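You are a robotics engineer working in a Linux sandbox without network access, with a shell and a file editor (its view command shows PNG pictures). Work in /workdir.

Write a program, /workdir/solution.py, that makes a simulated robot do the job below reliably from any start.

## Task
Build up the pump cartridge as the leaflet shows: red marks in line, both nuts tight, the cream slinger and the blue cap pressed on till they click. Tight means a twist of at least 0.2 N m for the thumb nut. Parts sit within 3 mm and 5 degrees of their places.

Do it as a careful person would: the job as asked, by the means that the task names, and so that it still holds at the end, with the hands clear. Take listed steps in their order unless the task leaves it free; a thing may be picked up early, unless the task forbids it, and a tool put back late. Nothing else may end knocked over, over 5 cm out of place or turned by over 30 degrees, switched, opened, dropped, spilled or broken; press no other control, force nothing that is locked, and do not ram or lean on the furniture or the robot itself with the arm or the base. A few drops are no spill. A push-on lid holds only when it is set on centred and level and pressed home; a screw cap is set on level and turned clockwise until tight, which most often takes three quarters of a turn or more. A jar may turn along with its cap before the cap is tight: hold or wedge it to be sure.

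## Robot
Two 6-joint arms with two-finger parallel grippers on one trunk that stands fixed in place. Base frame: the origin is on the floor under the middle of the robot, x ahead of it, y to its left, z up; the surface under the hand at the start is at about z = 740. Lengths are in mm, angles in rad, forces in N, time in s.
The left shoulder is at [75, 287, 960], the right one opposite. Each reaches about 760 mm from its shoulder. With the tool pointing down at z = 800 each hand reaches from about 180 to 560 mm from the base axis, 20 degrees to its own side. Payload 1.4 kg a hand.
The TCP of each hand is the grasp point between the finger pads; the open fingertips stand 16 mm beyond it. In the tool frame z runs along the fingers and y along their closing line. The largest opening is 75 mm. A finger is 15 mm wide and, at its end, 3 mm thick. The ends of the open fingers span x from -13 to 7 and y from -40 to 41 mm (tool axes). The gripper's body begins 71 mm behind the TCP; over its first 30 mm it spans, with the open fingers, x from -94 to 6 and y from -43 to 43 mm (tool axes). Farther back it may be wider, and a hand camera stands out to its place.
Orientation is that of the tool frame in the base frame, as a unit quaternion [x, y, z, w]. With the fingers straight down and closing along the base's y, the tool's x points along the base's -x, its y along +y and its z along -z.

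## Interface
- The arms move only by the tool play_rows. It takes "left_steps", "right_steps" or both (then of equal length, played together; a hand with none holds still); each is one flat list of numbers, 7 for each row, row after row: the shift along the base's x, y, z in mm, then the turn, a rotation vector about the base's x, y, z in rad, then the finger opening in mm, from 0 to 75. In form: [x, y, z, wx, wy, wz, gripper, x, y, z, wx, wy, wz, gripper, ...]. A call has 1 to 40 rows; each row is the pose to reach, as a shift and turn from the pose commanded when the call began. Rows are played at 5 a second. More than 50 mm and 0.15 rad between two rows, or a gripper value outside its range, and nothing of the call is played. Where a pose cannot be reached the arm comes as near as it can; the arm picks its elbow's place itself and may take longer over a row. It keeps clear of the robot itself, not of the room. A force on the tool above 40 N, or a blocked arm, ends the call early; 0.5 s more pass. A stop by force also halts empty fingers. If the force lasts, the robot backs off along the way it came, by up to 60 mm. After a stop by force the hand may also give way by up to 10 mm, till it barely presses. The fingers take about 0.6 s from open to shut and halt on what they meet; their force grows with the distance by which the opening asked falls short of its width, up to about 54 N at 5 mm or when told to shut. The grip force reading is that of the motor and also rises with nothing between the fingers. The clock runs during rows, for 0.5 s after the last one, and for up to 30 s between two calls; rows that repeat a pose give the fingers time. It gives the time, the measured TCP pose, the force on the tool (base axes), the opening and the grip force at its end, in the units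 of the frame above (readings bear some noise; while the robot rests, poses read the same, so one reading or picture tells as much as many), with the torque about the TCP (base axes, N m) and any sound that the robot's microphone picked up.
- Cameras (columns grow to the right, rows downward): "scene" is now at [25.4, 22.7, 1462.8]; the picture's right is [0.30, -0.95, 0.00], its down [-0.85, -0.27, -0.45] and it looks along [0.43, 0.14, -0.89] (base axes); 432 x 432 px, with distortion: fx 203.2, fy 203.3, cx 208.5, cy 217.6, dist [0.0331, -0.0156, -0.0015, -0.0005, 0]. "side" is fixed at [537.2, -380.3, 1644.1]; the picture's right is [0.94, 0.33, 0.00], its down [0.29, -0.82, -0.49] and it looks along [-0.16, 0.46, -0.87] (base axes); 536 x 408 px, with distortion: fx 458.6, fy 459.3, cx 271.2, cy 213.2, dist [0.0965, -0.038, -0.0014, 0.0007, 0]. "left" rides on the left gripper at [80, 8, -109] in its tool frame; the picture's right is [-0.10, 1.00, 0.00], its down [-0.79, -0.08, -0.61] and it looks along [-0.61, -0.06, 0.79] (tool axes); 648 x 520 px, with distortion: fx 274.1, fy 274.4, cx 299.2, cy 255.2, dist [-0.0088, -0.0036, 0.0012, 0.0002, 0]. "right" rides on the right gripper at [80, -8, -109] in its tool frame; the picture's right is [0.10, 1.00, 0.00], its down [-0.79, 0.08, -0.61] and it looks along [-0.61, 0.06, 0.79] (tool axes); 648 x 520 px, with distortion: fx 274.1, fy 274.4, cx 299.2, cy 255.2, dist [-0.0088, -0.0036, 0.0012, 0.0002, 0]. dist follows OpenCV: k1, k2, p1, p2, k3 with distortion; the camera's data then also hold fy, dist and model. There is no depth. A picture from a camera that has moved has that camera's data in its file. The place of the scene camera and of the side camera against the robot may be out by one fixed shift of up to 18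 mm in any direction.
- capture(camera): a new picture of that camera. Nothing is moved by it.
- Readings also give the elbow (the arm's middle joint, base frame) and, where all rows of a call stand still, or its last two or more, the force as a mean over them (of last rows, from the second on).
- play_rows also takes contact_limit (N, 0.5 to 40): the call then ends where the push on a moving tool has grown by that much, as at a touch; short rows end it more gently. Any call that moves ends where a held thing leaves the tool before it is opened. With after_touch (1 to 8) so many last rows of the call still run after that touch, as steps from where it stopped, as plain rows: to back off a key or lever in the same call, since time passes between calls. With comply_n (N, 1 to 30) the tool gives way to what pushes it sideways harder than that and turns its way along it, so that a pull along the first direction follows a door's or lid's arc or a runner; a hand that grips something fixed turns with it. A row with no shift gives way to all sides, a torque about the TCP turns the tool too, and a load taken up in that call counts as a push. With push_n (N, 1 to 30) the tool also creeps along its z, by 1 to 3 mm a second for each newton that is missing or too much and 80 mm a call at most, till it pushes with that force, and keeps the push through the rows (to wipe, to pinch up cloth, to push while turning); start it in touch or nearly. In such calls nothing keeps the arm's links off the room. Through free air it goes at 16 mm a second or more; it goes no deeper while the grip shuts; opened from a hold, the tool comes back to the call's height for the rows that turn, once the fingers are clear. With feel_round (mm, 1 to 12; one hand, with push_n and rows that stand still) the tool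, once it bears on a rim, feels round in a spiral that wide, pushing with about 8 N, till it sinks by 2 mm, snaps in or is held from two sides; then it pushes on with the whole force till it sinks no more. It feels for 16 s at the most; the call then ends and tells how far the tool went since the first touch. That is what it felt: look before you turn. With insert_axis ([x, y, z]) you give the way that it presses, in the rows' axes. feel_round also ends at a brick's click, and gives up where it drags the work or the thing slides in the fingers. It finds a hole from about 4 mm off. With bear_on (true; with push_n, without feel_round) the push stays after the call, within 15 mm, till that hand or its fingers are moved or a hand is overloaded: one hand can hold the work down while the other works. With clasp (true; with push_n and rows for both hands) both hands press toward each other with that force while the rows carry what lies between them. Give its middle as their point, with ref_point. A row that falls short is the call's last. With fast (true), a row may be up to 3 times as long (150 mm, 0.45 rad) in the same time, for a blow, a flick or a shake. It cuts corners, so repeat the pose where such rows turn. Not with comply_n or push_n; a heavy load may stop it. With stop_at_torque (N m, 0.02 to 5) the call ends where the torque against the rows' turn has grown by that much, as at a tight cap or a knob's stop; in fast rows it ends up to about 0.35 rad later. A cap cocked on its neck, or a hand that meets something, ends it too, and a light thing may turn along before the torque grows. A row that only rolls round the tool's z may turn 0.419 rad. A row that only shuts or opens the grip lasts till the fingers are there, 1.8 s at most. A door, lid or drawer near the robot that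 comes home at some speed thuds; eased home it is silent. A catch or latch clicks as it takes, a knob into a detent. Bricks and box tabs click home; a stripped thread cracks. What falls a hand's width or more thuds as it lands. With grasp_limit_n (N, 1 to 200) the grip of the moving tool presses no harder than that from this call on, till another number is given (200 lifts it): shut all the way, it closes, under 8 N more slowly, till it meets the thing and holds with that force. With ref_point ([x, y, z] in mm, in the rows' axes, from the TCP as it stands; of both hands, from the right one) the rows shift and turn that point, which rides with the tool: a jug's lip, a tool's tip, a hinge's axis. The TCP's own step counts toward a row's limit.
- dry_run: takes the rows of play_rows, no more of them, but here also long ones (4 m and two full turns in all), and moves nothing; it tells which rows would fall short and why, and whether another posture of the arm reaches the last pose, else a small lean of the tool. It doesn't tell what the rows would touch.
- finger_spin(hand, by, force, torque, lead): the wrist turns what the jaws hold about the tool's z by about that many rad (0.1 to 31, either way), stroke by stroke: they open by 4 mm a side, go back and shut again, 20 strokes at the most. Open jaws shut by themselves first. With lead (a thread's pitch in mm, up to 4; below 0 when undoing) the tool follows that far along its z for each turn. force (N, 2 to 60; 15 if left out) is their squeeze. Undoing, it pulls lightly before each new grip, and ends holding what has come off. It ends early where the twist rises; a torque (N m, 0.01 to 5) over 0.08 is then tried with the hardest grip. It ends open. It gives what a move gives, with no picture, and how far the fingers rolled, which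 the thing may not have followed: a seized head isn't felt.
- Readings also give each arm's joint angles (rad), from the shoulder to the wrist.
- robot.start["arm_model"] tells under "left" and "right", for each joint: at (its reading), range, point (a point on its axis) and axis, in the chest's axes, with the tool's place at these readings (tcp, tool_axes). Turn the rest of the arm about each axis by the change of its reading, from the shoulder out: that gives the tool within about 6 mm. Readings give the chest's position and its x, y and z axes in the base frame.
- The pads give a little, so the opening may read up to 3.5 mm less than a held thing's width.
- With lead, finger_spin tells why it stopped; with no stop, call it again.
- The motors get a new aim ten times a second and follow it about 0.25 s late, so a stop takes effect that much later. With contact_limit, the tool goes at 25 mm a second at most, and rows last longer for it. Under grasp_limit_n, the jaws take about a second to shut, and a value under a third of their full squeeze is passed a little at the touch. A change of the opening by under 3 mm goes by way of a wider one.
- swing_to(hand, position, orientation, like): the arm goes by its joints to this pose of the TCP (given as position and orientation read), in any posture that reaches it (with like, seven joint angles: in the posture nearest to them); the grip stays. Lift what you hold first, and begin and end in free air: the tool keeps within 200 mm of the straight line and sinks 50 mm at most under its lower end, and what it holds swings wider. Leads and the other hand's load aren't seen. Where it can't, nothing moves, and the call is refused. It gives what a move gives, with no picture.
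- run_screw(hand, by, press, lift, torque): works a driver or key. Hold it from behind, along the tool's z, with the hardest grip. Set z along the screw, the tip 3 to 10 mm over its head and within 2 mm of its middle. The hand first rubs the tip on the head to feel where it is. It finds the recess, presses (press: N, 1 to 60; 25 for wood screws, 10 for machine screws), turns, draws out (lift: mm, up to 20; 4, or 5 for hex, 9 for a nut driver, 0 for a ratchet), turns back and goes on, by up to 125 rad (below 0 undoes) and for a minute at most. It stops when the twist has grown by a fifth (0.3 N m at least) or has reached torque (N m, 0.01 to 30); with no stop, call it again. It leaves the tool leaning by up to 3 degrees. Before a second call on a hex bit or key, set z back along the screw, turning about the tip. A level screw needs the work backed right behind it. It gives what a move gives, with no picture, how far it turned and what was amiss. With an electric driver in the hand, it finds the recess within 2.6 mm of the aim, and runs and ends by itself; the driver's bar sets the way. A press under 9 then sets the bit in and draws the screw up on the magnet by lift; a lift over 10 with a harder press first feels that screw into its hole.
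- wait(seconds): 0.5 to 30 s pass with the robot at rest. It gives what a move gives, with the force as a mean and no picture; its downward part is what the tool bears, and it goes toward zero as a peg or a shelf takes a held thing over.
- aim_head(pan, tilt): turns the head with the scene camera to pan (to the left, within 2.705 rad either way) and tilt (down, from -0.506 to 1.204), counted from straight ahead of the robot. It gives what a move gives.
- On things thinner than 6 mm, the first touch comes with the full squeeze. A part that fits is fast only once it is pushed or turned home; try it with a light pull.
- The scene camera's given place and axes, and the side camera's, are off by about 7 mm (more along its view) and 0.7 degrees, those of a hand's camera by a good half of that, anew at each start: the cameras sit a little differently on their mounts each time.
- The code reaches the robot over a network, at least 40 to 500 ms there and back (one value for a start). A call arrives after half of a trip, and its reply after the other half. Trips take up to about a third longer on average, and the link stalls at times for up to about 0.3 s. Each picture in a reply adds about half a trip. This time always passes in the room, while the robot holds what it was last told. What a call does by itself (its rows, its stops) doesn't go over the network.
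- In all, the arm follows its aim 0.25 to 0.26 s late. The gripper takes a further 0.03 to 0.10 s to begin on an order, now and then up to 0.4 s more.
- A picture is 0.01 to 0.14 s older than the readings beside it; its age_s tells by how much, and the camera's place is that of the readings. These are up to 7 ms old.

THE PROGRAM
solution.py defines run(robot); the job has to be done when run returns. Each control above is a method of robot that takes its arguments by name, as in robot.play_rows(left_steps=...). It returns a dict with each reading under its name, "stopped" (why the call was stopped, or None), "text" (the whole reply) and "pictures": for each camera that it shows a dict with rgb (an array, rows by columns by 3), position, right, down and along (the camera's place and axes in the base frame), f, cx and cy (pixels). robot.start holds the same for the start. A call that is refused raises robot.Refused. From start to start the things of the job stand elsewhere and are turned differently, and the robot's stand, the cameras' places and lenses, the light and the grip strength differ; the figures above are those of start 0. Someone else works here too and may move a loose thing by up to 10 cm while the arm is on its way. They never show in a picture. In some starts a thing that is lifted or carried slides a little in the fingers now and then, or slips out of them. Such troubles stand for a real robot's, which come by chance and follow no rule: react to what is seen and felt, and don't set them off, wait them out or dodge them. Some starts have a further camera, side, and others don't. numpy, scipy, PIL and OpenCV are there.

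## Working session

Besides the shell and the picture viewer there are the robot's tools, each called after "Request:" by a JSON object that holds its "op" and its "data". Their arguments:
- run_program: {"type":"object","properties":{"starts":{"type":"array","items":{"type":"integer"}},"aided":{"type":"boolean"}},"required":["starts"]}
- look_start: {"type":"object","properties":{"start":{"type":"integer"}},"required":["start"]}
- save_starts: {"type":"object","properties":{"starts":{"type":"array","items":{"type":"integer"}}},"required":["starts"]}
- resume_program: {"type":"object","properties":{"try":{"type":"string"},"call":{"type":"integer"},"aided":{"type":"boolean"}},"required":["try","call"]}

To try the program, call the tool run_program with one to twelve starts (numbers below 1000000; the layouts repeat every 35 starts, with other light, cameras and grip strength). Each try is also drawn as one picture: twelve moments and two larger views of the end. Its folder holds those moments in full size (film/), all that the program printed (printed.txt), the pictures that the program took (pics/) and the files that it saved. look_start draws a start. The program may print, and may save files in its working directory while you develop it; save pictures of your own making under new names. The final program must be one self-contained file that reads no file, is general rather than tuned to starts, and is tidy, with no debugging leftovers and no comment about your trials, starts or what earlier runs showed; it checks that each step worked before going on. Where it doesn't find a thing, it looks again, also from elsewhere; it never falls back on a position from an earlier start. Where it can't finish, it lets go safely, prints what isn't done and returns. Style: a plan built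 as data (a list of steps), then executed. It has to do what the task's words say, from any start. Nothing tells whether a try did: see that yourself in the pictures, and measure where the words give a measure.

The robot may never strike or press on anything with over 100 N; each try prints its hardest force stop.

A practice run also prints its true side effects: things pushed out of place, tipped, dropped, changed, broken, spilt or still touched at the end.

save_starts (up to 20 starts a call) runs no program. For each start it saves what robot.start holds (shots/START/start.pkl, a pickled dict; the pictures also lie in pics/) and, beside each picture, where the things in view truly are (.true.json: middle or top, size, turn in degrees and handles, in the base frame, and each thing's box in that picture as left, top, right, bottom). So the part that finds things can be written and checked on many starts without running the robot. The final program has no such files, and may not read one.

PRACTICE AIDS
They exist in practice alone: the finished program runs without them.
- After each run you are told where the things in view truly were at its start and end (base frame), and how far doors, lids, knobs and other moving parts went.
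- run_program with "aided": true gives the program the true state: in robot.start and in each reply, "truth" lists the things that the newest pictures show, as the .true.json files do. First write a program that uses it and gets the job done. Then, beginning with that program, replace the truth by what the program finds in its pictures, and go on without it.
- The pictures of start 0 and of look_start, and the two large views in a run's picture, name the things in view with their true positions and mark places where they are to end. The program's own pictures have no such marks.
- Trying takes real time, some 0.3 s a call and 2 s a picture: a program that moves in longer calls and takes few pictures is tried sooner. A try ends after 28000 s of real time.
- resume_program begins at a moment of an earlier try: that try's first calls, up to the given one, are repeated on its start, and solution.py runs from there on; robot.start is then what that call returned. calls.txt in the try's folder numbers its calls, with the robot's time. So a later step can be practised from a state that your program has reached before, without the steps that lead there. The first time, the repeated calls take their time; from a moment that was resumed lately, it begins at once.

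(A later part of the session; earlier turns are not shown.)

Request:
{"op": "run_program", "data": {"starts": [350,351,352,353,354,355,356,357,358,359,360,361]}}

```text
start 350: the program ran to its end; ended at 2119 s after 726 calls; force stops 0; side effects: none; picture: runs/038_start350/film.png
truly, at the start (base frame, mm): cartridge stand middle [396.0, 71.0, 794.0], turned -15.0 degrees; thick stator ring middle [267.0, 303.0, 766.0], turned -92.0 degrees; middle plate middle [440.0, 534.0, 754.0], turned 21.0 degrees; thin stator ring middle [280.0, 512.0, 760.0], turned -12.0 degrees; end cover middle [402.0, 312.0, 761.0], turned -94.0 degrees; tall rotor middle [585.0, 510.0, 766.0], turned 71.0 degrees; short rotor middle [502.0, 404.0, 777.0], turned 86.0 degrees; long vane middle [298.0, -101.0, 760.0], turned -93.0 degrees; short vane middle [619.0, -186.0, 748.0], turned 14.0 degrees; dowel pin middle [363.0, -105.0, 759.0], turned -93.0 degrees; clamp washer middle [357.0, -214.0, 764.0], turned -93.0 degrees; long vane middle [295.0, -156.0, 760.0], turned -93.0 degrees; short vane middle [224.0, -185.0, 748.0], turned 10.0 degrees; dowel pin middle [360.0, -159.0, 759.0], turned -93.0 degrees; clamp washer middle [355.0, -269.0, 764.0], turned -93.0 degrees; bearing bush middle [262.0, 91.0, 748.0], turned 19.0 degrees
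truly, at the end (base frame, mm): cartridge stand middle [396.0, 71.0, 794.0], turned -15.0 degrees; thick stator ring middle [396.0, 71.0, 785.0], turned -15.0 degrees; middle plate middle [396.0, 72.0, 801.0], turned -15.0 degrees; thin stator ring middle [396.0, 72.0, 814.0], turned -15.0 degrees; end cover middle [396.0, 70.0, 828.0], turned -15.0 degrees; tall rotor middle [396.0, 71.0, 789.0], turned -16.0 degrees; short rotor middle [396.0, 71.0, 828.0], turned -17.0 degrees; short vane middle [382.0, 76.0, 814.0], turned -17.0 degrees; clamp washer middle [435.0, 60.0, 836.0], turned 165.0 degrees; short vane middle [410.0, 67.0, 814.0], turned -16.0 degrees; clamp washer middle [357.0, 81.0, 836.0], turned 74.0 degrees; bearing bush middle [396.0, 71.0, 833.0], turned -159.0 degrees; exhaust valve middle [402.0, 91.0, 835.0], turned -70.0 degrees; thumb nut middle [357.0, 82.0, 847.0], turned 109.0 degrees; thumb nut middle [435.0, 60.0, 847.0], turned 90.0 degrees; gas ballast cap middle [391.0, 49.0, 838.0], turned 15.0 degrees
trying again: the bearing bush does not go in
trying again: the bearing bush does not go in
trying again: the bearing bush does not go in
The cartridge is built up.

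start 351: the program ran to its end; ended at 1810 s after 678 calls; force stops 0; side effects: none; picture: runs/038_start351/film.png
truly, at the start (base frame, mm): cartridge stand middle [566.0, 100.0, 794.0], turned -79.0 degrees; thick stator ring middle [415.0, 207.0, 751.0], turned -163.0 degrees; middle plate middle [506.0, 481.0, 760.0], turned 80.0 degrees; thin stator ring middle [557.0, 375.0, 763.0], turned 14.0 degrees; end cover middle [617.0, 547.0, 758.0], turned -122.0 degrees; tall rotor middle [545.0, 248.0, 766.0], turned 37.0 degrees; short rotor middle [663.0, 397.0, 762.0], turned -85.0 degrees; long vane middle [381.0, -90.0, 760.0], turned -90.0 degrees; short vane middle [598.0, -9.0, 748.0], turned 108.0 degrees; dowel pin middle [446.0, -90.0, 759.0], turned -90.0 degrees; clamp washer middle [446.0, -200.0, 764.0], turned -90.0 degrees; long vane middle [381.0, -145.0, 760.0], turned -90.0 degrees; short vane middle [449.0, 93.0, 748.0], turned 159.0 degrees; dowel pin middle [446.0, -145.0, 759.0], turned -90.0 degrees; clamp washer middle [446.0, -255.0, 764.0], turned -90.0 degrees; bearing bush middle [311.0, -194.0, 748.0], turned -18.0 degrees
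truly, at the end (base frame, mm): cartridge stand middle [418.0, 89.0, 794.0], turned -44.0 degrees; thick stator ring middle [418.0, 88.0, 785.0], turned -44.0 degrees; middle plate middle [419.0, 89.0, 801.0], turned -44.0 degrees; thin stator ring middle [418.0, 88.0, 814.0], turned -43.0 degrees; end cover middle [418.0, 89.0, 828.0], turned -44.0 degrees; tall rotor middle [419.0, 89.0, 789.0], turned -43.0 degrees; short rotor middle [418.0, 89.0, 828.0], turned -44.0 degrees; long vane middle [431.0, 77.0, 785.0], turned -43.0 degrees; dowel pin middle [450.0, 82.0, 775.0], turned 149.0 degrees; clamp washer middle [390.0, 117.0, 836.0], turned -43.0 degrees; long vane middle [406.0, 100.0, 785.0], turned -43.0 degrees; short vane middle [429.0, 79.0, 814.0], turned 136.0 degrees; clamp washer middle [447.0, 60.0, 836.0], turned -89.0 degrees; bearing bush middle [419.0, 89.0, 833.0], turned 30.0 degrees; exhaust valve middle [434.0, 105.0, 835.0], turned -58.0 degrees; thumb nut middle [448.0, 61.0, 847.0], turned -157.0 degrees
trying again: the right arm cannot go straight there
The cartridge is built up.

start 352: the program ran to its end; ended at 1836 s after 618 calls; force stops 0; side effects: none; picture: runs/038_start352/film.png
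truly, at the start (base frame, mm): cartridge stand middle [438.0, 153.0, 794.0], turned 136.0 degrees; thick stator ring middle [596.0, 451.0, 751.0], turned -22.0 degrees; middle plate middle [409.0, 546.0, 760.0], turned -97.0 degrees; thin stator ring middle [297.0, 455.0, 763.0], turned 46.0 degrees; end cover middle [392.0, 411.0, 761.0], turned -97.0 degrees; tall rotor middle [501.0, 286.0, 766.0], turned -96.0 degrees; short rotor middle [385.0, 290.0, 762.0], turned 123.0 degrees; long vane middle [331.0, -40.0, 760.0], turned -90.0 degrees; short vane middle [289.0, 63.0, 748.0], turned 74.0 degrees; dowel pin middle [396.0, -40.0, 759.0], turned -90.0 degrees; clamp washer middle [396.0, -150.0, 764.0], turned -90.0 degrees; long vane middle [331.0, -95.0, 760.0], turned -90.0 degrees; short vane middle [369.0, -265.0, 748.0], turned 19.0 degrees; dowel pin middle [396.0, -95.0, 759.0], turned -90.0 degrees; clamp washer middle [396.0, -205.0, 764.0], turned -90.0 degrees; bearing bush middle [275.0, -283.0, 748.0], turned -170.0 degrees
truly, at the end (base frame, mm): cartridge stand middle [438.0, 153.0, 794.0], turned 136.0 degrees; thick stator ring middle [438.0, 153.0, 785.0], turned 136.0 degrees; middle plate middle [438.0, 153.0, 801.0], turned 136.0 degrees; thin stator ring middle [438.0, 154.0, 814.0], turned 136.0 degrees; end cover middle [437.0, 153.0, 828.0], turned 136.0 degrees; tall rotor middle [438.0, 152.0, 789.0], turned 136.0 degrees; short rotor middle [438.0, 153.0, 828.0], turned 136.0 degrees; long vane middle [449.0, 142.0, 785.0], turned -42.0 degrees; short vane middle [425.0, 164.0, 814.0], turned 136.0 degrees; clamp washer middle [409.0, 181.0, 836.0], turned -124.0 degrees; long vane middle [426.0, 164.0, 785.0], turned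 -44.0 degrees; short vane middle [449.0, 142.0, 814.0], turned -44.0 degrees; clamp washer middle [467.0, 124.0, 836.0], turned -105.0 degrees; bearing bush middle [438.0, 153.0, 833.0], turned 156.0 degrees; exhaust valve middle [423.0, 138.0, 835.0], turned 58.0 degrees; thumb nut middle [467.0, 124.0, 847.0], turned 58.0 degrees
The cartridge is built up.

start 353: the program ran to its end; ended at 2667 s after 833 calls; force stops 0; side effects: none; picture: runs/038_start353/film.png
truly, at the start (base frame, mm): cartridge stand middle [561.0, 158.0, 794.0], turned -72.0 degrees; thick stator ring middle [328.0, 357.0, 763.0], turned -173.0 degrees; middle plate middle [637.0, 591.0, 754.0], turned 111.0 degrees; thin stator ring middle [410.0, 207.0, 748.0], turned 134.0 degrees; end cover middle [342.0, 523.0, 761.0], turned -178.0 degrees; tall rotor middle [686.0, 453.0, 766.0], turned -153.0 degrees; short rotor middle [371.0, 606.0, 777.0], turned -179.0 degrees; long vane middle [381.0, -40.0, 760.0], turned -90.0 degrees; dowel pin middle [446.0, -40.0, 759.0], turned -90.0 degrees; clamp washer middle [446.0, -150.0, 764.0], turned -90.0 degrees; long vane middle [381.0, -95.0, 760.0], turned -90.0 degrees; short vane middle [338.0, 74.0, 748.0], turned 178.0 degrees; dowel pin middle [446.0, -95.0, 759.0], turned -90.0 degrees; clamp washer middle [446.0, -205.0, 764.0], turned -90.0 degrees; bearing bush middle [347.0, 113.0, 748.0], turned -149.0 degrees; exhaust valve middle [344.0, 23.0, 750.0], turned 174.0 degrees
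truly, at the end (base frame, mm): cartridge stand middle [469.0, 181.0, 794.0], turned -38.0 degrees; thick stator ring middle [470.0, 181.0, 785.0], turned -38.0 degrees; middle plate middle [470.0, 181.0, 801.0], turned -38.0 degrees; thin stator ring middle [470.0, 181.0, 814.0], turned -38.0 degrees; end cover middle [469.0, 181.0, 828.0], turned -38.0 degrees; tall rotor middle [469.0, 181.0, 789.0], turned 143.0 degrees; short rotor middle [470.0, 181.0, 828.0], turned 142.0 degrees; clamp washer middle [502.0, 156.0, 836.0], turned -48.0 degrees; short vane middle [483.0, 171.0, 814.0], turned 142.0 degrees; clamp washer middle [437.0, 206.0, 836.0], turned -53.0 degrees; bearing bush middle [469.0, 181.0, 833.0], turned 105.0 degrees; exhaust valve middle [483.0, 198.0, 835.0], turned -129.0 degrees; thumb nut middle [501.0, 156.0, 847.0], turned 133.0 degrees; thumb nut middle [437.0, 206.0, 847.0], turned 67.0 degrees; gas ballast cap middle [456.0, 164.0, 838.0], turned -21.0 degrees; oil slinger middle [470.0, 181.0, 848.0], turned -70.0 degrees
trying again: the dowel pin does not go home
trying again: the fingers, 0.0 mm apart, missed the middle plate
The cartridge is built up.

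start 354: the program ran to its end; ended at 2123 s after 768 calls; force stops 0; side effects: none; picture: runs/038_start354/film.png
truly, at the start (base frame, mm): cartridge stand middle [603.0, 111.0, 794.0], turned 69.0 degrees; thick stator ring middle [416.0, 378.0, 766.0], turned 92.0 degrees; middle plate middle [725.0, 582.0, 755.0], turned -179.0 degrees; thin stator ring middle [564.0, 603.0, 762.0], turned 93.0 degrees; end cover middle [426.0, 508.0, 761.0], turned -1.0 degrees; tall rotor middle [686.0, 378.0, 764.0], turned -146.0 degrees; short rotor middle [555.0, 478.0, 777.0], turned 108.0 degrees; long vane middle [431.0, -40.0, 760.0], turned -90.0 degrees; short vane middle [478.0, 196.0, 748.0], turned -126.0 degrees; dowel pin middle [496.0, -40.0, 759.0], turned -90.0 degrees; clamp washer middle [496.0, -150.0, 764.0], turned -90.0 degrees; long vane middle [431.0, -95.0, 760.0], turned -90.0 degrees; short vane middle [444.0, -339.0, 748.0], turned 79.0 degrees; dowel pin middle [496.0, -95.0, 759.0], turned -90.0 degrees; clamp washer middle [496.0, -205.0, 764.0], turned -90.0 degrees; bearing bush middle [675.0, 246.0, 748.0], turned -106.0 degrees
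truly, at the end (base frame, mm): cartridge stand middle [372.0, 111.0, 794.0], turned 63.0 degrees; thick stator ring middle [372.0, 111.0, 785.0], turned 63.0 degrees; middle plate middle [373.0, 112.0, 801.0], turned -117.0 degrees; thin stator ring middle [373.0, 111.0, 814.0], turned 63.0 degrees; end cover middle [373.0, 112.0, 828.0], turned 63.0 degrees; tall rotor middle [372.0, 111.0, 789.0], turned 61.0 degrees; long vane middle [379.0, 125.0, 785.0], turned -118.0 degrees; clamp washer middle [353.0, 75.0, 836.0], turned 152.0 degrees; long vane middle [365.0, 99.0, 785.0], turned -119.0 degrees; short vane middle [364.0, 96.0, 814.0], turned -118.0 degrees; clamp washer middle [391.0, 147.0, 836.0], turned -64.0 degrees; bearing bush middle [373.0, 111.0, 833.0], turned -74.0 degrees; exhaust valve middle [353.0, 122.0, 835.0], turned -103.0 degrees; thumb nut middle [391.0, 147.0, 847.0], turned -21.0 degrees; thumb nut middle [353.0, 75.0, 847.0], turned -118.0 degrees; gas ballast cap middle [392.0, 102.0, 838.0], turned 162.0 degrees
trying again: the dowel pin does not go in
trying again: the thumb nut's thread does not catch
The cartridge is built up.

start 355: the program ran to its end; ended at 1885 s after 692 calls; force stops 0; side effects: none; picture: runs/038_start355/film.png
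truly, at the start (base frame, mm): cartridge stand middle [524.0, 233.0, 794.0], turned 179.0 degrees; thick stator ring middle [364.0, 132.0, 751.0], turned 27.0 degrees; middle plate middle [514.0, 560.0, 760.0], turned 96.0 degrees; thin stator ring middle [379.0, 549.0, 763.0], turned 40.0 degrees; end cover middle [499.0, 394.0, 761.0], turned -88.0 degrees; tall rotor middle [621.0, 98.0, 766.0], turned -82.0 degrees; short rotor middle [598.0, 586.0, 777.0], turned 84.0 degrees; long vane middle [381.0, -40.0, 760.0], turned -90.0 degrees; short vane middle [440.0, -294.0, 748.0], turned 70.0 degrees; dowel pin middle [446.0, -40.0, 759.0], turned -90.0 degrees; clamp washer middle [446.0, -150.0, 764.0], turned -90.0 degrees; long vane middle [381.0, -95.0, 760.0], turned -90.0 degrees; short vane middle [320.0, -106.0, 748.0], turned -3.0 degrees; dowel pin middle [446.0, -95.0, 759.0], turned -90.0 degrees; clamp washer middle [446.0, -205.0, 764.0], turned -90.0 degrees; bearing bush middle [445.0, 43.0, 748.0], turned -110.0 degrees
truly, at the end (base frame, mm): cartridge stand middle [454.0, 209.0, 794.0], turned 146.0 degrees; thick stator ring middle [454.0, 210.0, 785.0], turned 146.0 degrees; middle plate middle [455.0, 209.0, 801.0], turned 146.0 degrees; thin stator ring middle [454.0, 210.0, 814.0], turned 146.0 degrees; end cover middle [454.0, 209.0, 828.0], turned 146.0 degrees; tall rotor middle [454.0, 209.0, 789.0], turned -34.0 degrees; short rotor middle [454.0, 208.0, 828.0], turned 146.0 degrees; clamp washer middle [421.0, 231.0, 836.0], turned -127.0 degrees; clamp washer middle [487.0, 186.0, 836.0], turned -109.0 degrees; bearing bush middle [454.0, 209.0, 833.0], turned -68.0 degrees; exhaust valve middle [441.0, 191.0, 835.0],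 turned 135.0 degrees; thumb nut middle [488.0, 186.0, 847.0], turned -173.0 degrees; thumb nut middle [421.0, 231.0, 847.0], turned -157.0 degrees; gas ballast cap middle [466.0, 227.0, 838.0], turned -100.0 degrees; oil slinger middle [454.0, 208.0, 848.0], turned -82.0 degrees; small parts board middle [486.0, -125.0, 751.0], turned -90.0 degrees
trying again: the left arm cannot go straight there
trying again: the fingers, 0.0 mm apart, missed the red valve
The cartridge is built up.

start 356: the program ran to its end; ended at 2186 s after 814 calls; force stops 0; side effects: none; picture: runs/038_start356/film.png
truly, at the start (base frame, mm): cartridge stand middle [496.0, 224.0, 794.0], turned -7.0 degrees; thick stator ring middle [392.0, 455.0, 766.0], turned -87.0 degrees; middle plate middle [399.0, 560.0, 760.0], turned 177.0 degrees; thin stator ring middle [338.0, 314.0, 748.0], turned -138.0 degrees; end cover middle [593.0, 399.0, 760.0], turned -145.0 degrees; tall rotor middle [472.0, 678.0, 764.0], turned 56.0 degrees; short rotor middle [582.0, 537.0, 777.0], turned -40.0 degrees; long vane middle [381.0, 10.0, 760.0], turned -90.0 degrees; short vane middle [542.0, 95.0, 748.0], turned -87.0 degrees; dowel pin middle [446.0, 10.0, 759.0], turned -90.0 degrees; clamp washer middle [446.0, -100.0, 764.0], turned -90.0 degrees; long vane middle [381.0, -45.0, 760.0], turned -90.0 degrees; short vane middle [538.0, -283.0, 748.0], turned -23.0 degrees; dowel pin middle [446.0, -45.0, 759.0], turned -90.0 degrees; clamp washer middle [446.0, -155.0, 764.0], turned -90.0 degrees; bearing bush middle [490.0, -312.0, 748.0], turned 129.0 degrees
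truly, at the end (base frame, mm): cartridge stand middle [496.0, 224.0, 794.0], turned -8.0 degrees; thick stator ring middle [497.0, 224.0, 785.0], turned -8.0 degrees; middle plate middle [496.0, 224.0, 801.0], turned 172.0 degrees; thin stator ring middle [497.0, 224.0, 814.0], turned -8.0 degrees; end cover middle [496.0, 224.0, 828.0], turned -7.0 degrees; tall rotor middle [497.0, 224.0, 789.0], turned -8.0 degrees; short rotor middle [496.0, 224.0, 828.0], turned -8.0 degrees; clamp washer middle [536.0, 219.0, 836.0], turned -39.0 degrees; long vane middle [480.0, 226.0, 785.0], turned -7.0 degrees; clamp washer middle [457.0, 230.0, 836.0], turned -71.0 degrees; bearing bush middle [496.0, 224.0, 833.0], turned 180.0 degrees; exhaust valve middle [808.0, -133.0, 747.0], turned -172.0 degrees; thumb nut middle [456.0, 229.0, 847.0], turned 179.0 degrees; thumb nut middle [537.0, 219.0, 847.0], turned -20.0 degrees; gas ballast cap middle [494.0, 203.0, 838.0], turned -126.0 degrees; oil slinger middle [496.0, 224.0, 848.0], turned 103.0 degrees
trying again: the fingers, 0.0 mm apart, missed the red valve
trying again: the fingers, 0.2 mm apart, missed the red valve
trying again: the fingers, 0.0 mm apart, missed the red valve
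trying again: the fingers, 0.1 mm apart, missed the red valve
trying again: no hand can get at it
trying again: no hand can get at it
trying again: no hand can get at it
trying again: no hand can get at it
trying again: no hand can get at it
Stopped: no hand can get at it. Not done: red valve

start 357: the program ran to its end; ended at 2525 s after 858 calls; force stops 0; side effects: none; picture: runs/038_start357/film.png
truly, at the start (base frame, mm): cartridge stand middle [631.0, 74.0, 794.0], turned 80.0 degrees; thick stator ring middle [403.0, 140.0, 751.0], turned -24.0 degrees; middle plate middle [691.0, 437.0, 754.0], turned 9.0 degrees; thin stator ring middle [356.0, 554.0, 757.0], turned 40.0 degrees; end cover middle [418.0, 298.0, 761.0], turned -82.0 degrees; tall rotor middle [635.0, 209.0, 766.0], turned -176.0 degrees; short rotor middle [595.0, 428.0, 777.0], turned 92.0 degrees; long vane middle [431.0, -90.0, 760.0], turned -90.0 degrees; short vane middle [453.0, -379.0, 748.0], turned -125.0 degrees; dowel pin middle [496.0, -90.0, 759.0], turned -90.0 degrees; clamp washer middle [496.0, -200.0, 764.0], turned -90.0 degrees; long vane middle [431.0, -145.0, 760.0], turned -90.0 degrees; short vane middle [504.0, -358.0, 748.0], turned 0.0 degrees; dowel pin middle [496.0, -145.0, 759.0], turned -90.0 degrees; clamp washer middle [496.0, -255.0, 764.0], turned -90.0 degrees; bearing bush middle [595.0, -356.0, 748.0], turned 175.0 degrees
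truly, at the end (base frame, mm): cartridge stand middle [414.0, 83.0, 794.0], turned 113.0 degrees; thick stator ring middle [413.0, 84.0, 785.0], turned 113.0 degrees; middle plate middle [415.0, 83.0, 801.0], turned -67.0 degrees; thin stator ring middle [414.0, 82.0, 814.0], turned 113.0 degrees; end cover middle [414.0, 83.0, 828.0], turned 113.0 degrees; tall rotor middle [414.0, 83.0, 789.0], turned 113.0 degrees; short rotor middle [414.0, 83.0, 828.0], turned 113.0 degrees; clamp washer middle [397.0, 120.0, 836.0], turned 114.0 degrees; clamp washer middle [429.0, 46.0, 836.0], turned 89.0 degrees; bearing bush middle [414.0, 83.0, 833.0], turned -134.0 degrees; exhaust valve middle [394.0, 74.0, 835.0], turned -107.0 degrees; thumb nut middle [398.0, 120.0, 847.0], turned 6.0 degrees; thumb nut middle [430.0, 46.0, 847.0], turned -170.0 degrees; gas ballast cap middle [433.0, 91.0, 838.0], turned 88.0 degrees; oil slinger middle [414.0, 83.0, 848.0], turned -100.0 degrees; castings board middle [513.0, 415.0, 747.0], turned -90.0 degrees
trying again: the dowel pin does not go in
trying again: the dowel pin does not go in
trying again: the dowel pin is not where it was
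trying again: the middle plate is not where it was
trying again: stopped in row 8 (left hand): the arm was blocked (hand on something outside); the commanded pose is now the measured one
The cartridge is built up.

start 358: the program ran to its end; ended at 2053 s after 724 calls; force stops 0; side effects: none; picture: runs/038_start358/film.png
truly, at the start (base frame, mm): cartridge stand middle [478.0, 135.0, 794.0], turned -112.0 degrees; thick stator ring middle [362.0, 346.0, 766.0], turned 14.0 degrees; middle plate middle [352.0, 513.0, 760.0], turned 15.0 degrees; thin stator ring middle [253.0, 615.0, 757.0], turned 105.0 degrees; end cover middle [483.0, 358.0, 761.0], turned 4.0 degrees; tall rotor middle [274.0, 158.0, 766.0], turned -154.0 degrees; short rotor middle [204.0, 354.0, 769.0], turned 135.0 degrees; long vane middle [280.0, -37.0, 760.0], turned -86.0 degrees; short vane middle [354.0, -342.0, 748.0], turned -145.0 degrees; dowel pin middle [345.0, -32.0, 759.0], turned -86.0 degrees; clamp washer middle [352.0, -142.0, 764.0], turned -86.0 degrees; long vane middle [284.0, -91.0, 760.0], turned -86.0 degrees; short vane middle [254.0, -258.0, 748.0], turned 139.0 degrees; dowel pin middle [349.0, -87.0, 759.0], turned -86.0 degrees; clamp washer middle [356.0, -197.0, 764.0], turned -86.0 degrees; bearing bush middle [207.0, -152.0, 748.0], turned 83.0 degrees
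truly, at the end (base frame, mm): cartridge stand middle [478.0, 135.0, 794.0], turned -112.0 degrees; thick stator ring middle [479.0, 135.0, 785.0], turned -112.0 degrees; middle plate middle [479.0, 136.0, 801.0], turned -112.0 degrees; thin stator ring middle [479.0, 136.0, 814.0], turned -112.0 degrees; end cover middle [479.0, 136.0, 828.0], turned -112.0 degrees; short rotor middle [479.0, 135.0, 828.0], turned -111.0 degrees; clamp washer middle [463.0, 98.0, 836.0], turned -53.0 degrees; clamp washer middle [494.0, 173.0, 836.0], turned -86.0 degrees; bearing bush middle [479.0, 135.0, 833.0], turned -48.0 degrees; exhaust valve middle [499.0, 128.0, 835.0], turned 9.0 degrees; thumb nut middle [494.0, 173.0, 847.0], turned -98.0 degrees; thumb nut middle [463.0, 98.0, 847.0], turned 139.0 degrees; gas ballast cap middle [459.0, 144.0, 838.0], turned -138.0 degrees; oil slinger middle [479.0, 135.0, 848.0], turned -177.0 degrees; castings board middle [353.0, 464.0, 747.0], turned -83.0 degrees; small parts board middle [391.0, -115.0, 751.0], turned -86.0 degrees
The cartridge is built up.

start 359: the program ran to its end; ended at 2029 s after 705 calls; force stops 0; side effects: none; picture: runs/038_start359/film.png
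truly, at the start (base frame, mm): cartridge stand middle [524.0, 35.0, 794.0], turned 15.0 degrees; thick stator ring middle [275.0, 302.0, 766.0], turned 163.0 degrees; middle plate middle [326.0, 552.0, 755.0], turned 44.0 degrees; thin stator ring middle [296.0, 444.0, 763.0], turned -4.0 degrees; end cover middle [570.0, 491.0, 755.0], turned 92.0 degrees; tall rotor middle [671.0, 376.0, 766.0], turned 6.0 degrees; short rotor middle [468.0, 461.0, 777.0], turned -113.0 degrees; long vane middle [331.0, -90.0, 760.0], turned -90.0 degrees; short vane middle [428.0, 145.0, 748.0], turned -101.0 degrees; dowel pin middle [396.0, -90.0, 759.0], turned -90.0 degrees; clamp washer middle [396.0, -200.0, 764.0], turned -90.0 degrees; long vane middle [331.0, -145.0, 760.0], turned -90.0 degrees; short vane middle [237.0, 12.0, 748.0], turned 111.0 degrees; dowel pin middle [396.0, -145.0, 759.0], turned -90.0 degrees; clamp washer middle [396.0, -255.0, 764.0], turned -90.0 degrees; bearing bush middle [625.0, -174.0, 748.0], turned 106.0 degrees
truly, at the end (base frame, mm): cartridge stand middle [410.0, 10.0, 794.0], turned -25.0 degrees; thick stator ring middle [409.0, 11.0, 785.0], turned -26.0 degrees; middle plate middle [410.0, 11.0, 801.0], turned -26.0 degrees; thin stator ring middle [410.0, 11.0, 814.0], turned -25.0 degrees; end cover middle [409.0, 11.0, 828.0], turned -25.0 degrees; tall rotor middle [410.0, 10.0, 789.0], turned -26.0 degrees; clamp washer middle [446.0, -8.0, 836.0], turned -72.0 degrees; clamp washer middle [373.0, 27.0, 836.0], turned -116.0 degrees; bearing bush middle [409.0, 10.0, 833.0], turned 111.0 degrees; exhaust valve middle [418.0, 30.0, 835.0], turned 109.0 degrees; thumb nut middle [446.0, -7.0, 847.0], turned 11.0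 degrees; thumb nut middle [373.0, 28.0, 847.0], turned 95.0 degrees; gas ballast cap middle [400.0, -9.0, 838.0], turned -18.0 degrees; oil slinger middle [409.0, 10.0, 848.0], turned 8.0 degrees; castings board middle [409.0, 395.0, 747.0], turned -90.0 degrees; small parts board middle [432.0, -190.0, 751.0], turned -94.0 degrees
trying again: stopped in row 6 (left hand): the held thing left the tool; the commanded pose is now the measured one
trying again: the red valve is not where it was
The cartridge is built up.

start 360: the program ran to its end; ended at 1851 s after 696 calls; force stops 0; side effects: none; picture: runs/038_start360/film.png
truly, at the start (base frame, mm): cartridge stand middle [526.0, 184.0, 794.0], turned -84.0 degrees; thick stator ring middle [305.0, 540.0, 759.0], turned -81.0 degrees; middle plate middle [379.0, 256.0, 745.0], turned 140.0 degrees; thin stator ring middle [434.0, 614.0, 763.0], turned 117.0 degrees; end cover middle [423.0, 469.0, 761.0], turned -177.0 degrees; tall rotor middle [643.0, 223.0, 766.0], turned -137.0 degrees; short rotor middle [668.0, 534.0, 755.0], turned -155.0 degrees; long vane middle [381.0, -40.0, 760.0], turned -90.0 degrees; short vane middle [559.0, 41.0, 748.0], turned -118.0 degrees; dowel pin middle [446.0, -40.0, 759.0], turned -90.0 degrees; clamp washer middle [446.0, -150.0, 764.0], turned -90.0 degrees; long vane middle [381.0, -95.0, 760.0], turned -90.0 degrees; short vane middle [580.0, -295.0, 748.0], turned -74.0 degrees; dowel pin middle [446.0, -95.0, 759.0], turned -90.0 degrees; clamp washer middle [446.0, -205.0, 764.0], turned -90.0 degrees; bearing bush middle [502.0, 38.0, 748.0], turned 89.0 degrees
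truly, at the end (base frame, mm): cartridge stand middle [465.0, 157.0, 794.0], turned -79.0 degrees; thick stator ring middle [466.0, 156.0, 785.0], turned -79.0 degrees; middle plate middle [466.0, 157.0, 801.0], turned 101.0 degrees; thin stator ring middle [466.0, 158.0, 814.0], turned -79.0 degrees; end cover middle [465.0, 158.0, 828.0], turned -80.0 degrees; tall rotor middle [466.0, 157.0, 789.0], turned 101.0 degrees; short rotor middle [465.0, 157.0, 828.0], turned -79.0 degrees; clamp washer middle [473.0, 118.0, 836.0], turned -128.0 degrees; clamp washer middle [458.0, 196.0, 836.0], turned -110.0 degrees; bearing bush middle [465.0, 157.0, 833.0], turned -109.0 degrees; exhaust valve middle [486.0, 162.0, 835.0], turned -179.0 degrees; thumb nut middle [458.0, 197.0, 847.0], turned 114.0 degrees; thumb nut middle [473.0, 117.0, 847.0], turned 86.0 degrees; gas ballast cap middle [444.0, 154.0, 838.0], turned 85.0 degrees; oil slinger middle [465.0, 157.0, 848.0], turned 73.0 degrees; small parts board middle [486.0, -125.0, 751.0], turned -90.0 degrees
trying again: the tall rotor is not where it was
The cartridge is built up.

start 361: the program ran to its end; ended at 2098 s after 741 calls; force stops 0; side effects: none; picture: runs/038_start361/film.png
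truly, at the start (base frame, mm): cartridge stand middle [558.0, 165.0, 794.0], turned 171.0 degrees; thick stator ring middle [370.0, 303.0, 751.0], turned 172.0 degrees; middle plate middle [394.0, 613.0, 760.0], turned -86.0 degrees; thin stator ring middle [347.0, 464.0, 763.0], turned -128.0 degrees; end cover middle [510.0, 535.0, 761.0], turned 94.0 degrees; tall rotor middle [566.0, 296.0, 766.0], turned 7.0 degrees; short rotor middle [612.0, 502.0, 777.0], turned 141.0 degrees; long vane middle [381.0, 10.0, 760.0], turned -90.0 degrees; short vane middle [434.0, 107.0, 748.0], turned 34.0 degrees; dowel pin middle [446.0, 10.0, 759.0], turned -90.0 degrees; clamp washer middle [446.0, -100.0, 764.0], turned -90.0 degrees; long vane middle [381.0, -45.0, 760.0], turned -90.0 degrees; short vane middle [608.0, 77.0, 748.0], turned -114.0 degrees; dowel pin middle [446.0, -45.0, 759.0], turned -90.0 degrees; clamp washer middle [446.0, -155.0, 764.0], turned -90.0 degrees; bearing bush middle [644.0, 61.0, 748.0], turned 85.0 degrees
truly, at the end (base frame, mm): cartridge stand middle [499.0, 199.0, 794.0], turned -151.0 degrees; thick stator ring middle [499.0, 199.0, 785.0], turned -151.0 degrees; middle plate middle [499.0, 199.0, 801.0], turned -151.0 degrees; thin stator ring middle [499.0, 199.0, 814.0], turned -151.0 degrees; end cover middle [499.0, 199.0, 828.0], turned -151.0 degrees; tall rotor middle [499.0, 200.0, 789.0], turned 28.0 degrees; short rotor middle [500.0, 199.0, 828.0], turned -153.0 degrees; short vane middle [485.0, 192.0, 814.0], turned 28.0 degrees; clamp washer middle [464.0, 180.0, 836.0], turned 127.0 degrees; clamp washer middle [535.0, 219.0, 836.0], turned -41.0 degrees; bearing bush middle [500.0, 199.0, 833.0], turned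 -76.0 degrees; exhaust valve middle [509.0, 180.0, 835.0], turned -5.0 degrees; thumb nut middle [535.0, 218.0, 847.0], turned -100.0 degrees; thumb nut middle [464.0, 180.0, 847.0], turned 71.0 degrees; gas ballast cap middle [489.0, 217.0, 838.0], turned -40.0 degrees; oil slinger middle [500.0, 199.0, 848.0], turned 91.0 degrees
trying again: the bearing bush does not go in
trying again: the bearing bush does not go in
The cartridge is built up.
```

```bash
cd /workdir; cp solution.py /tmp/solution_38.py; cp -r src /tmp/src_38; ls runs/038_start354 runs/038_start354/film; ls runs/038_start354/pics | tail -6; tail -12 runs/038_start354/calls.txt | cut -c1-250
```

```text
runs/038_start354:
calls.txt
film
film.png
pics
printed.txt
solution.py

runs/038_start354/film:
00_0s.png
01_40s.png
02_132s.png
03_254s.png
04_383s.png
05_543s.png
06_681s.png
07_940s.png
08_1287s.png
09_1598s.png
10_1868s.png
11_2123s.png
804_right.json
804_right.png
819_left.json
819_left.png
820_right.json
820_right.png
757 2097.2 s play_rows
758 2100.4 s play_rows
759 2104.0 s play_rows
760 2107.6 s play_rows
761 2108.6 s play_rows
762 2110.2 s play_rows
763 2112.0 s play_rows
764 2112.1 s capture
765 2112.3 s capture
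766 2116.1 s play_rows
767 2117.7 s play_rows
768 2123.3 s play_rows
```

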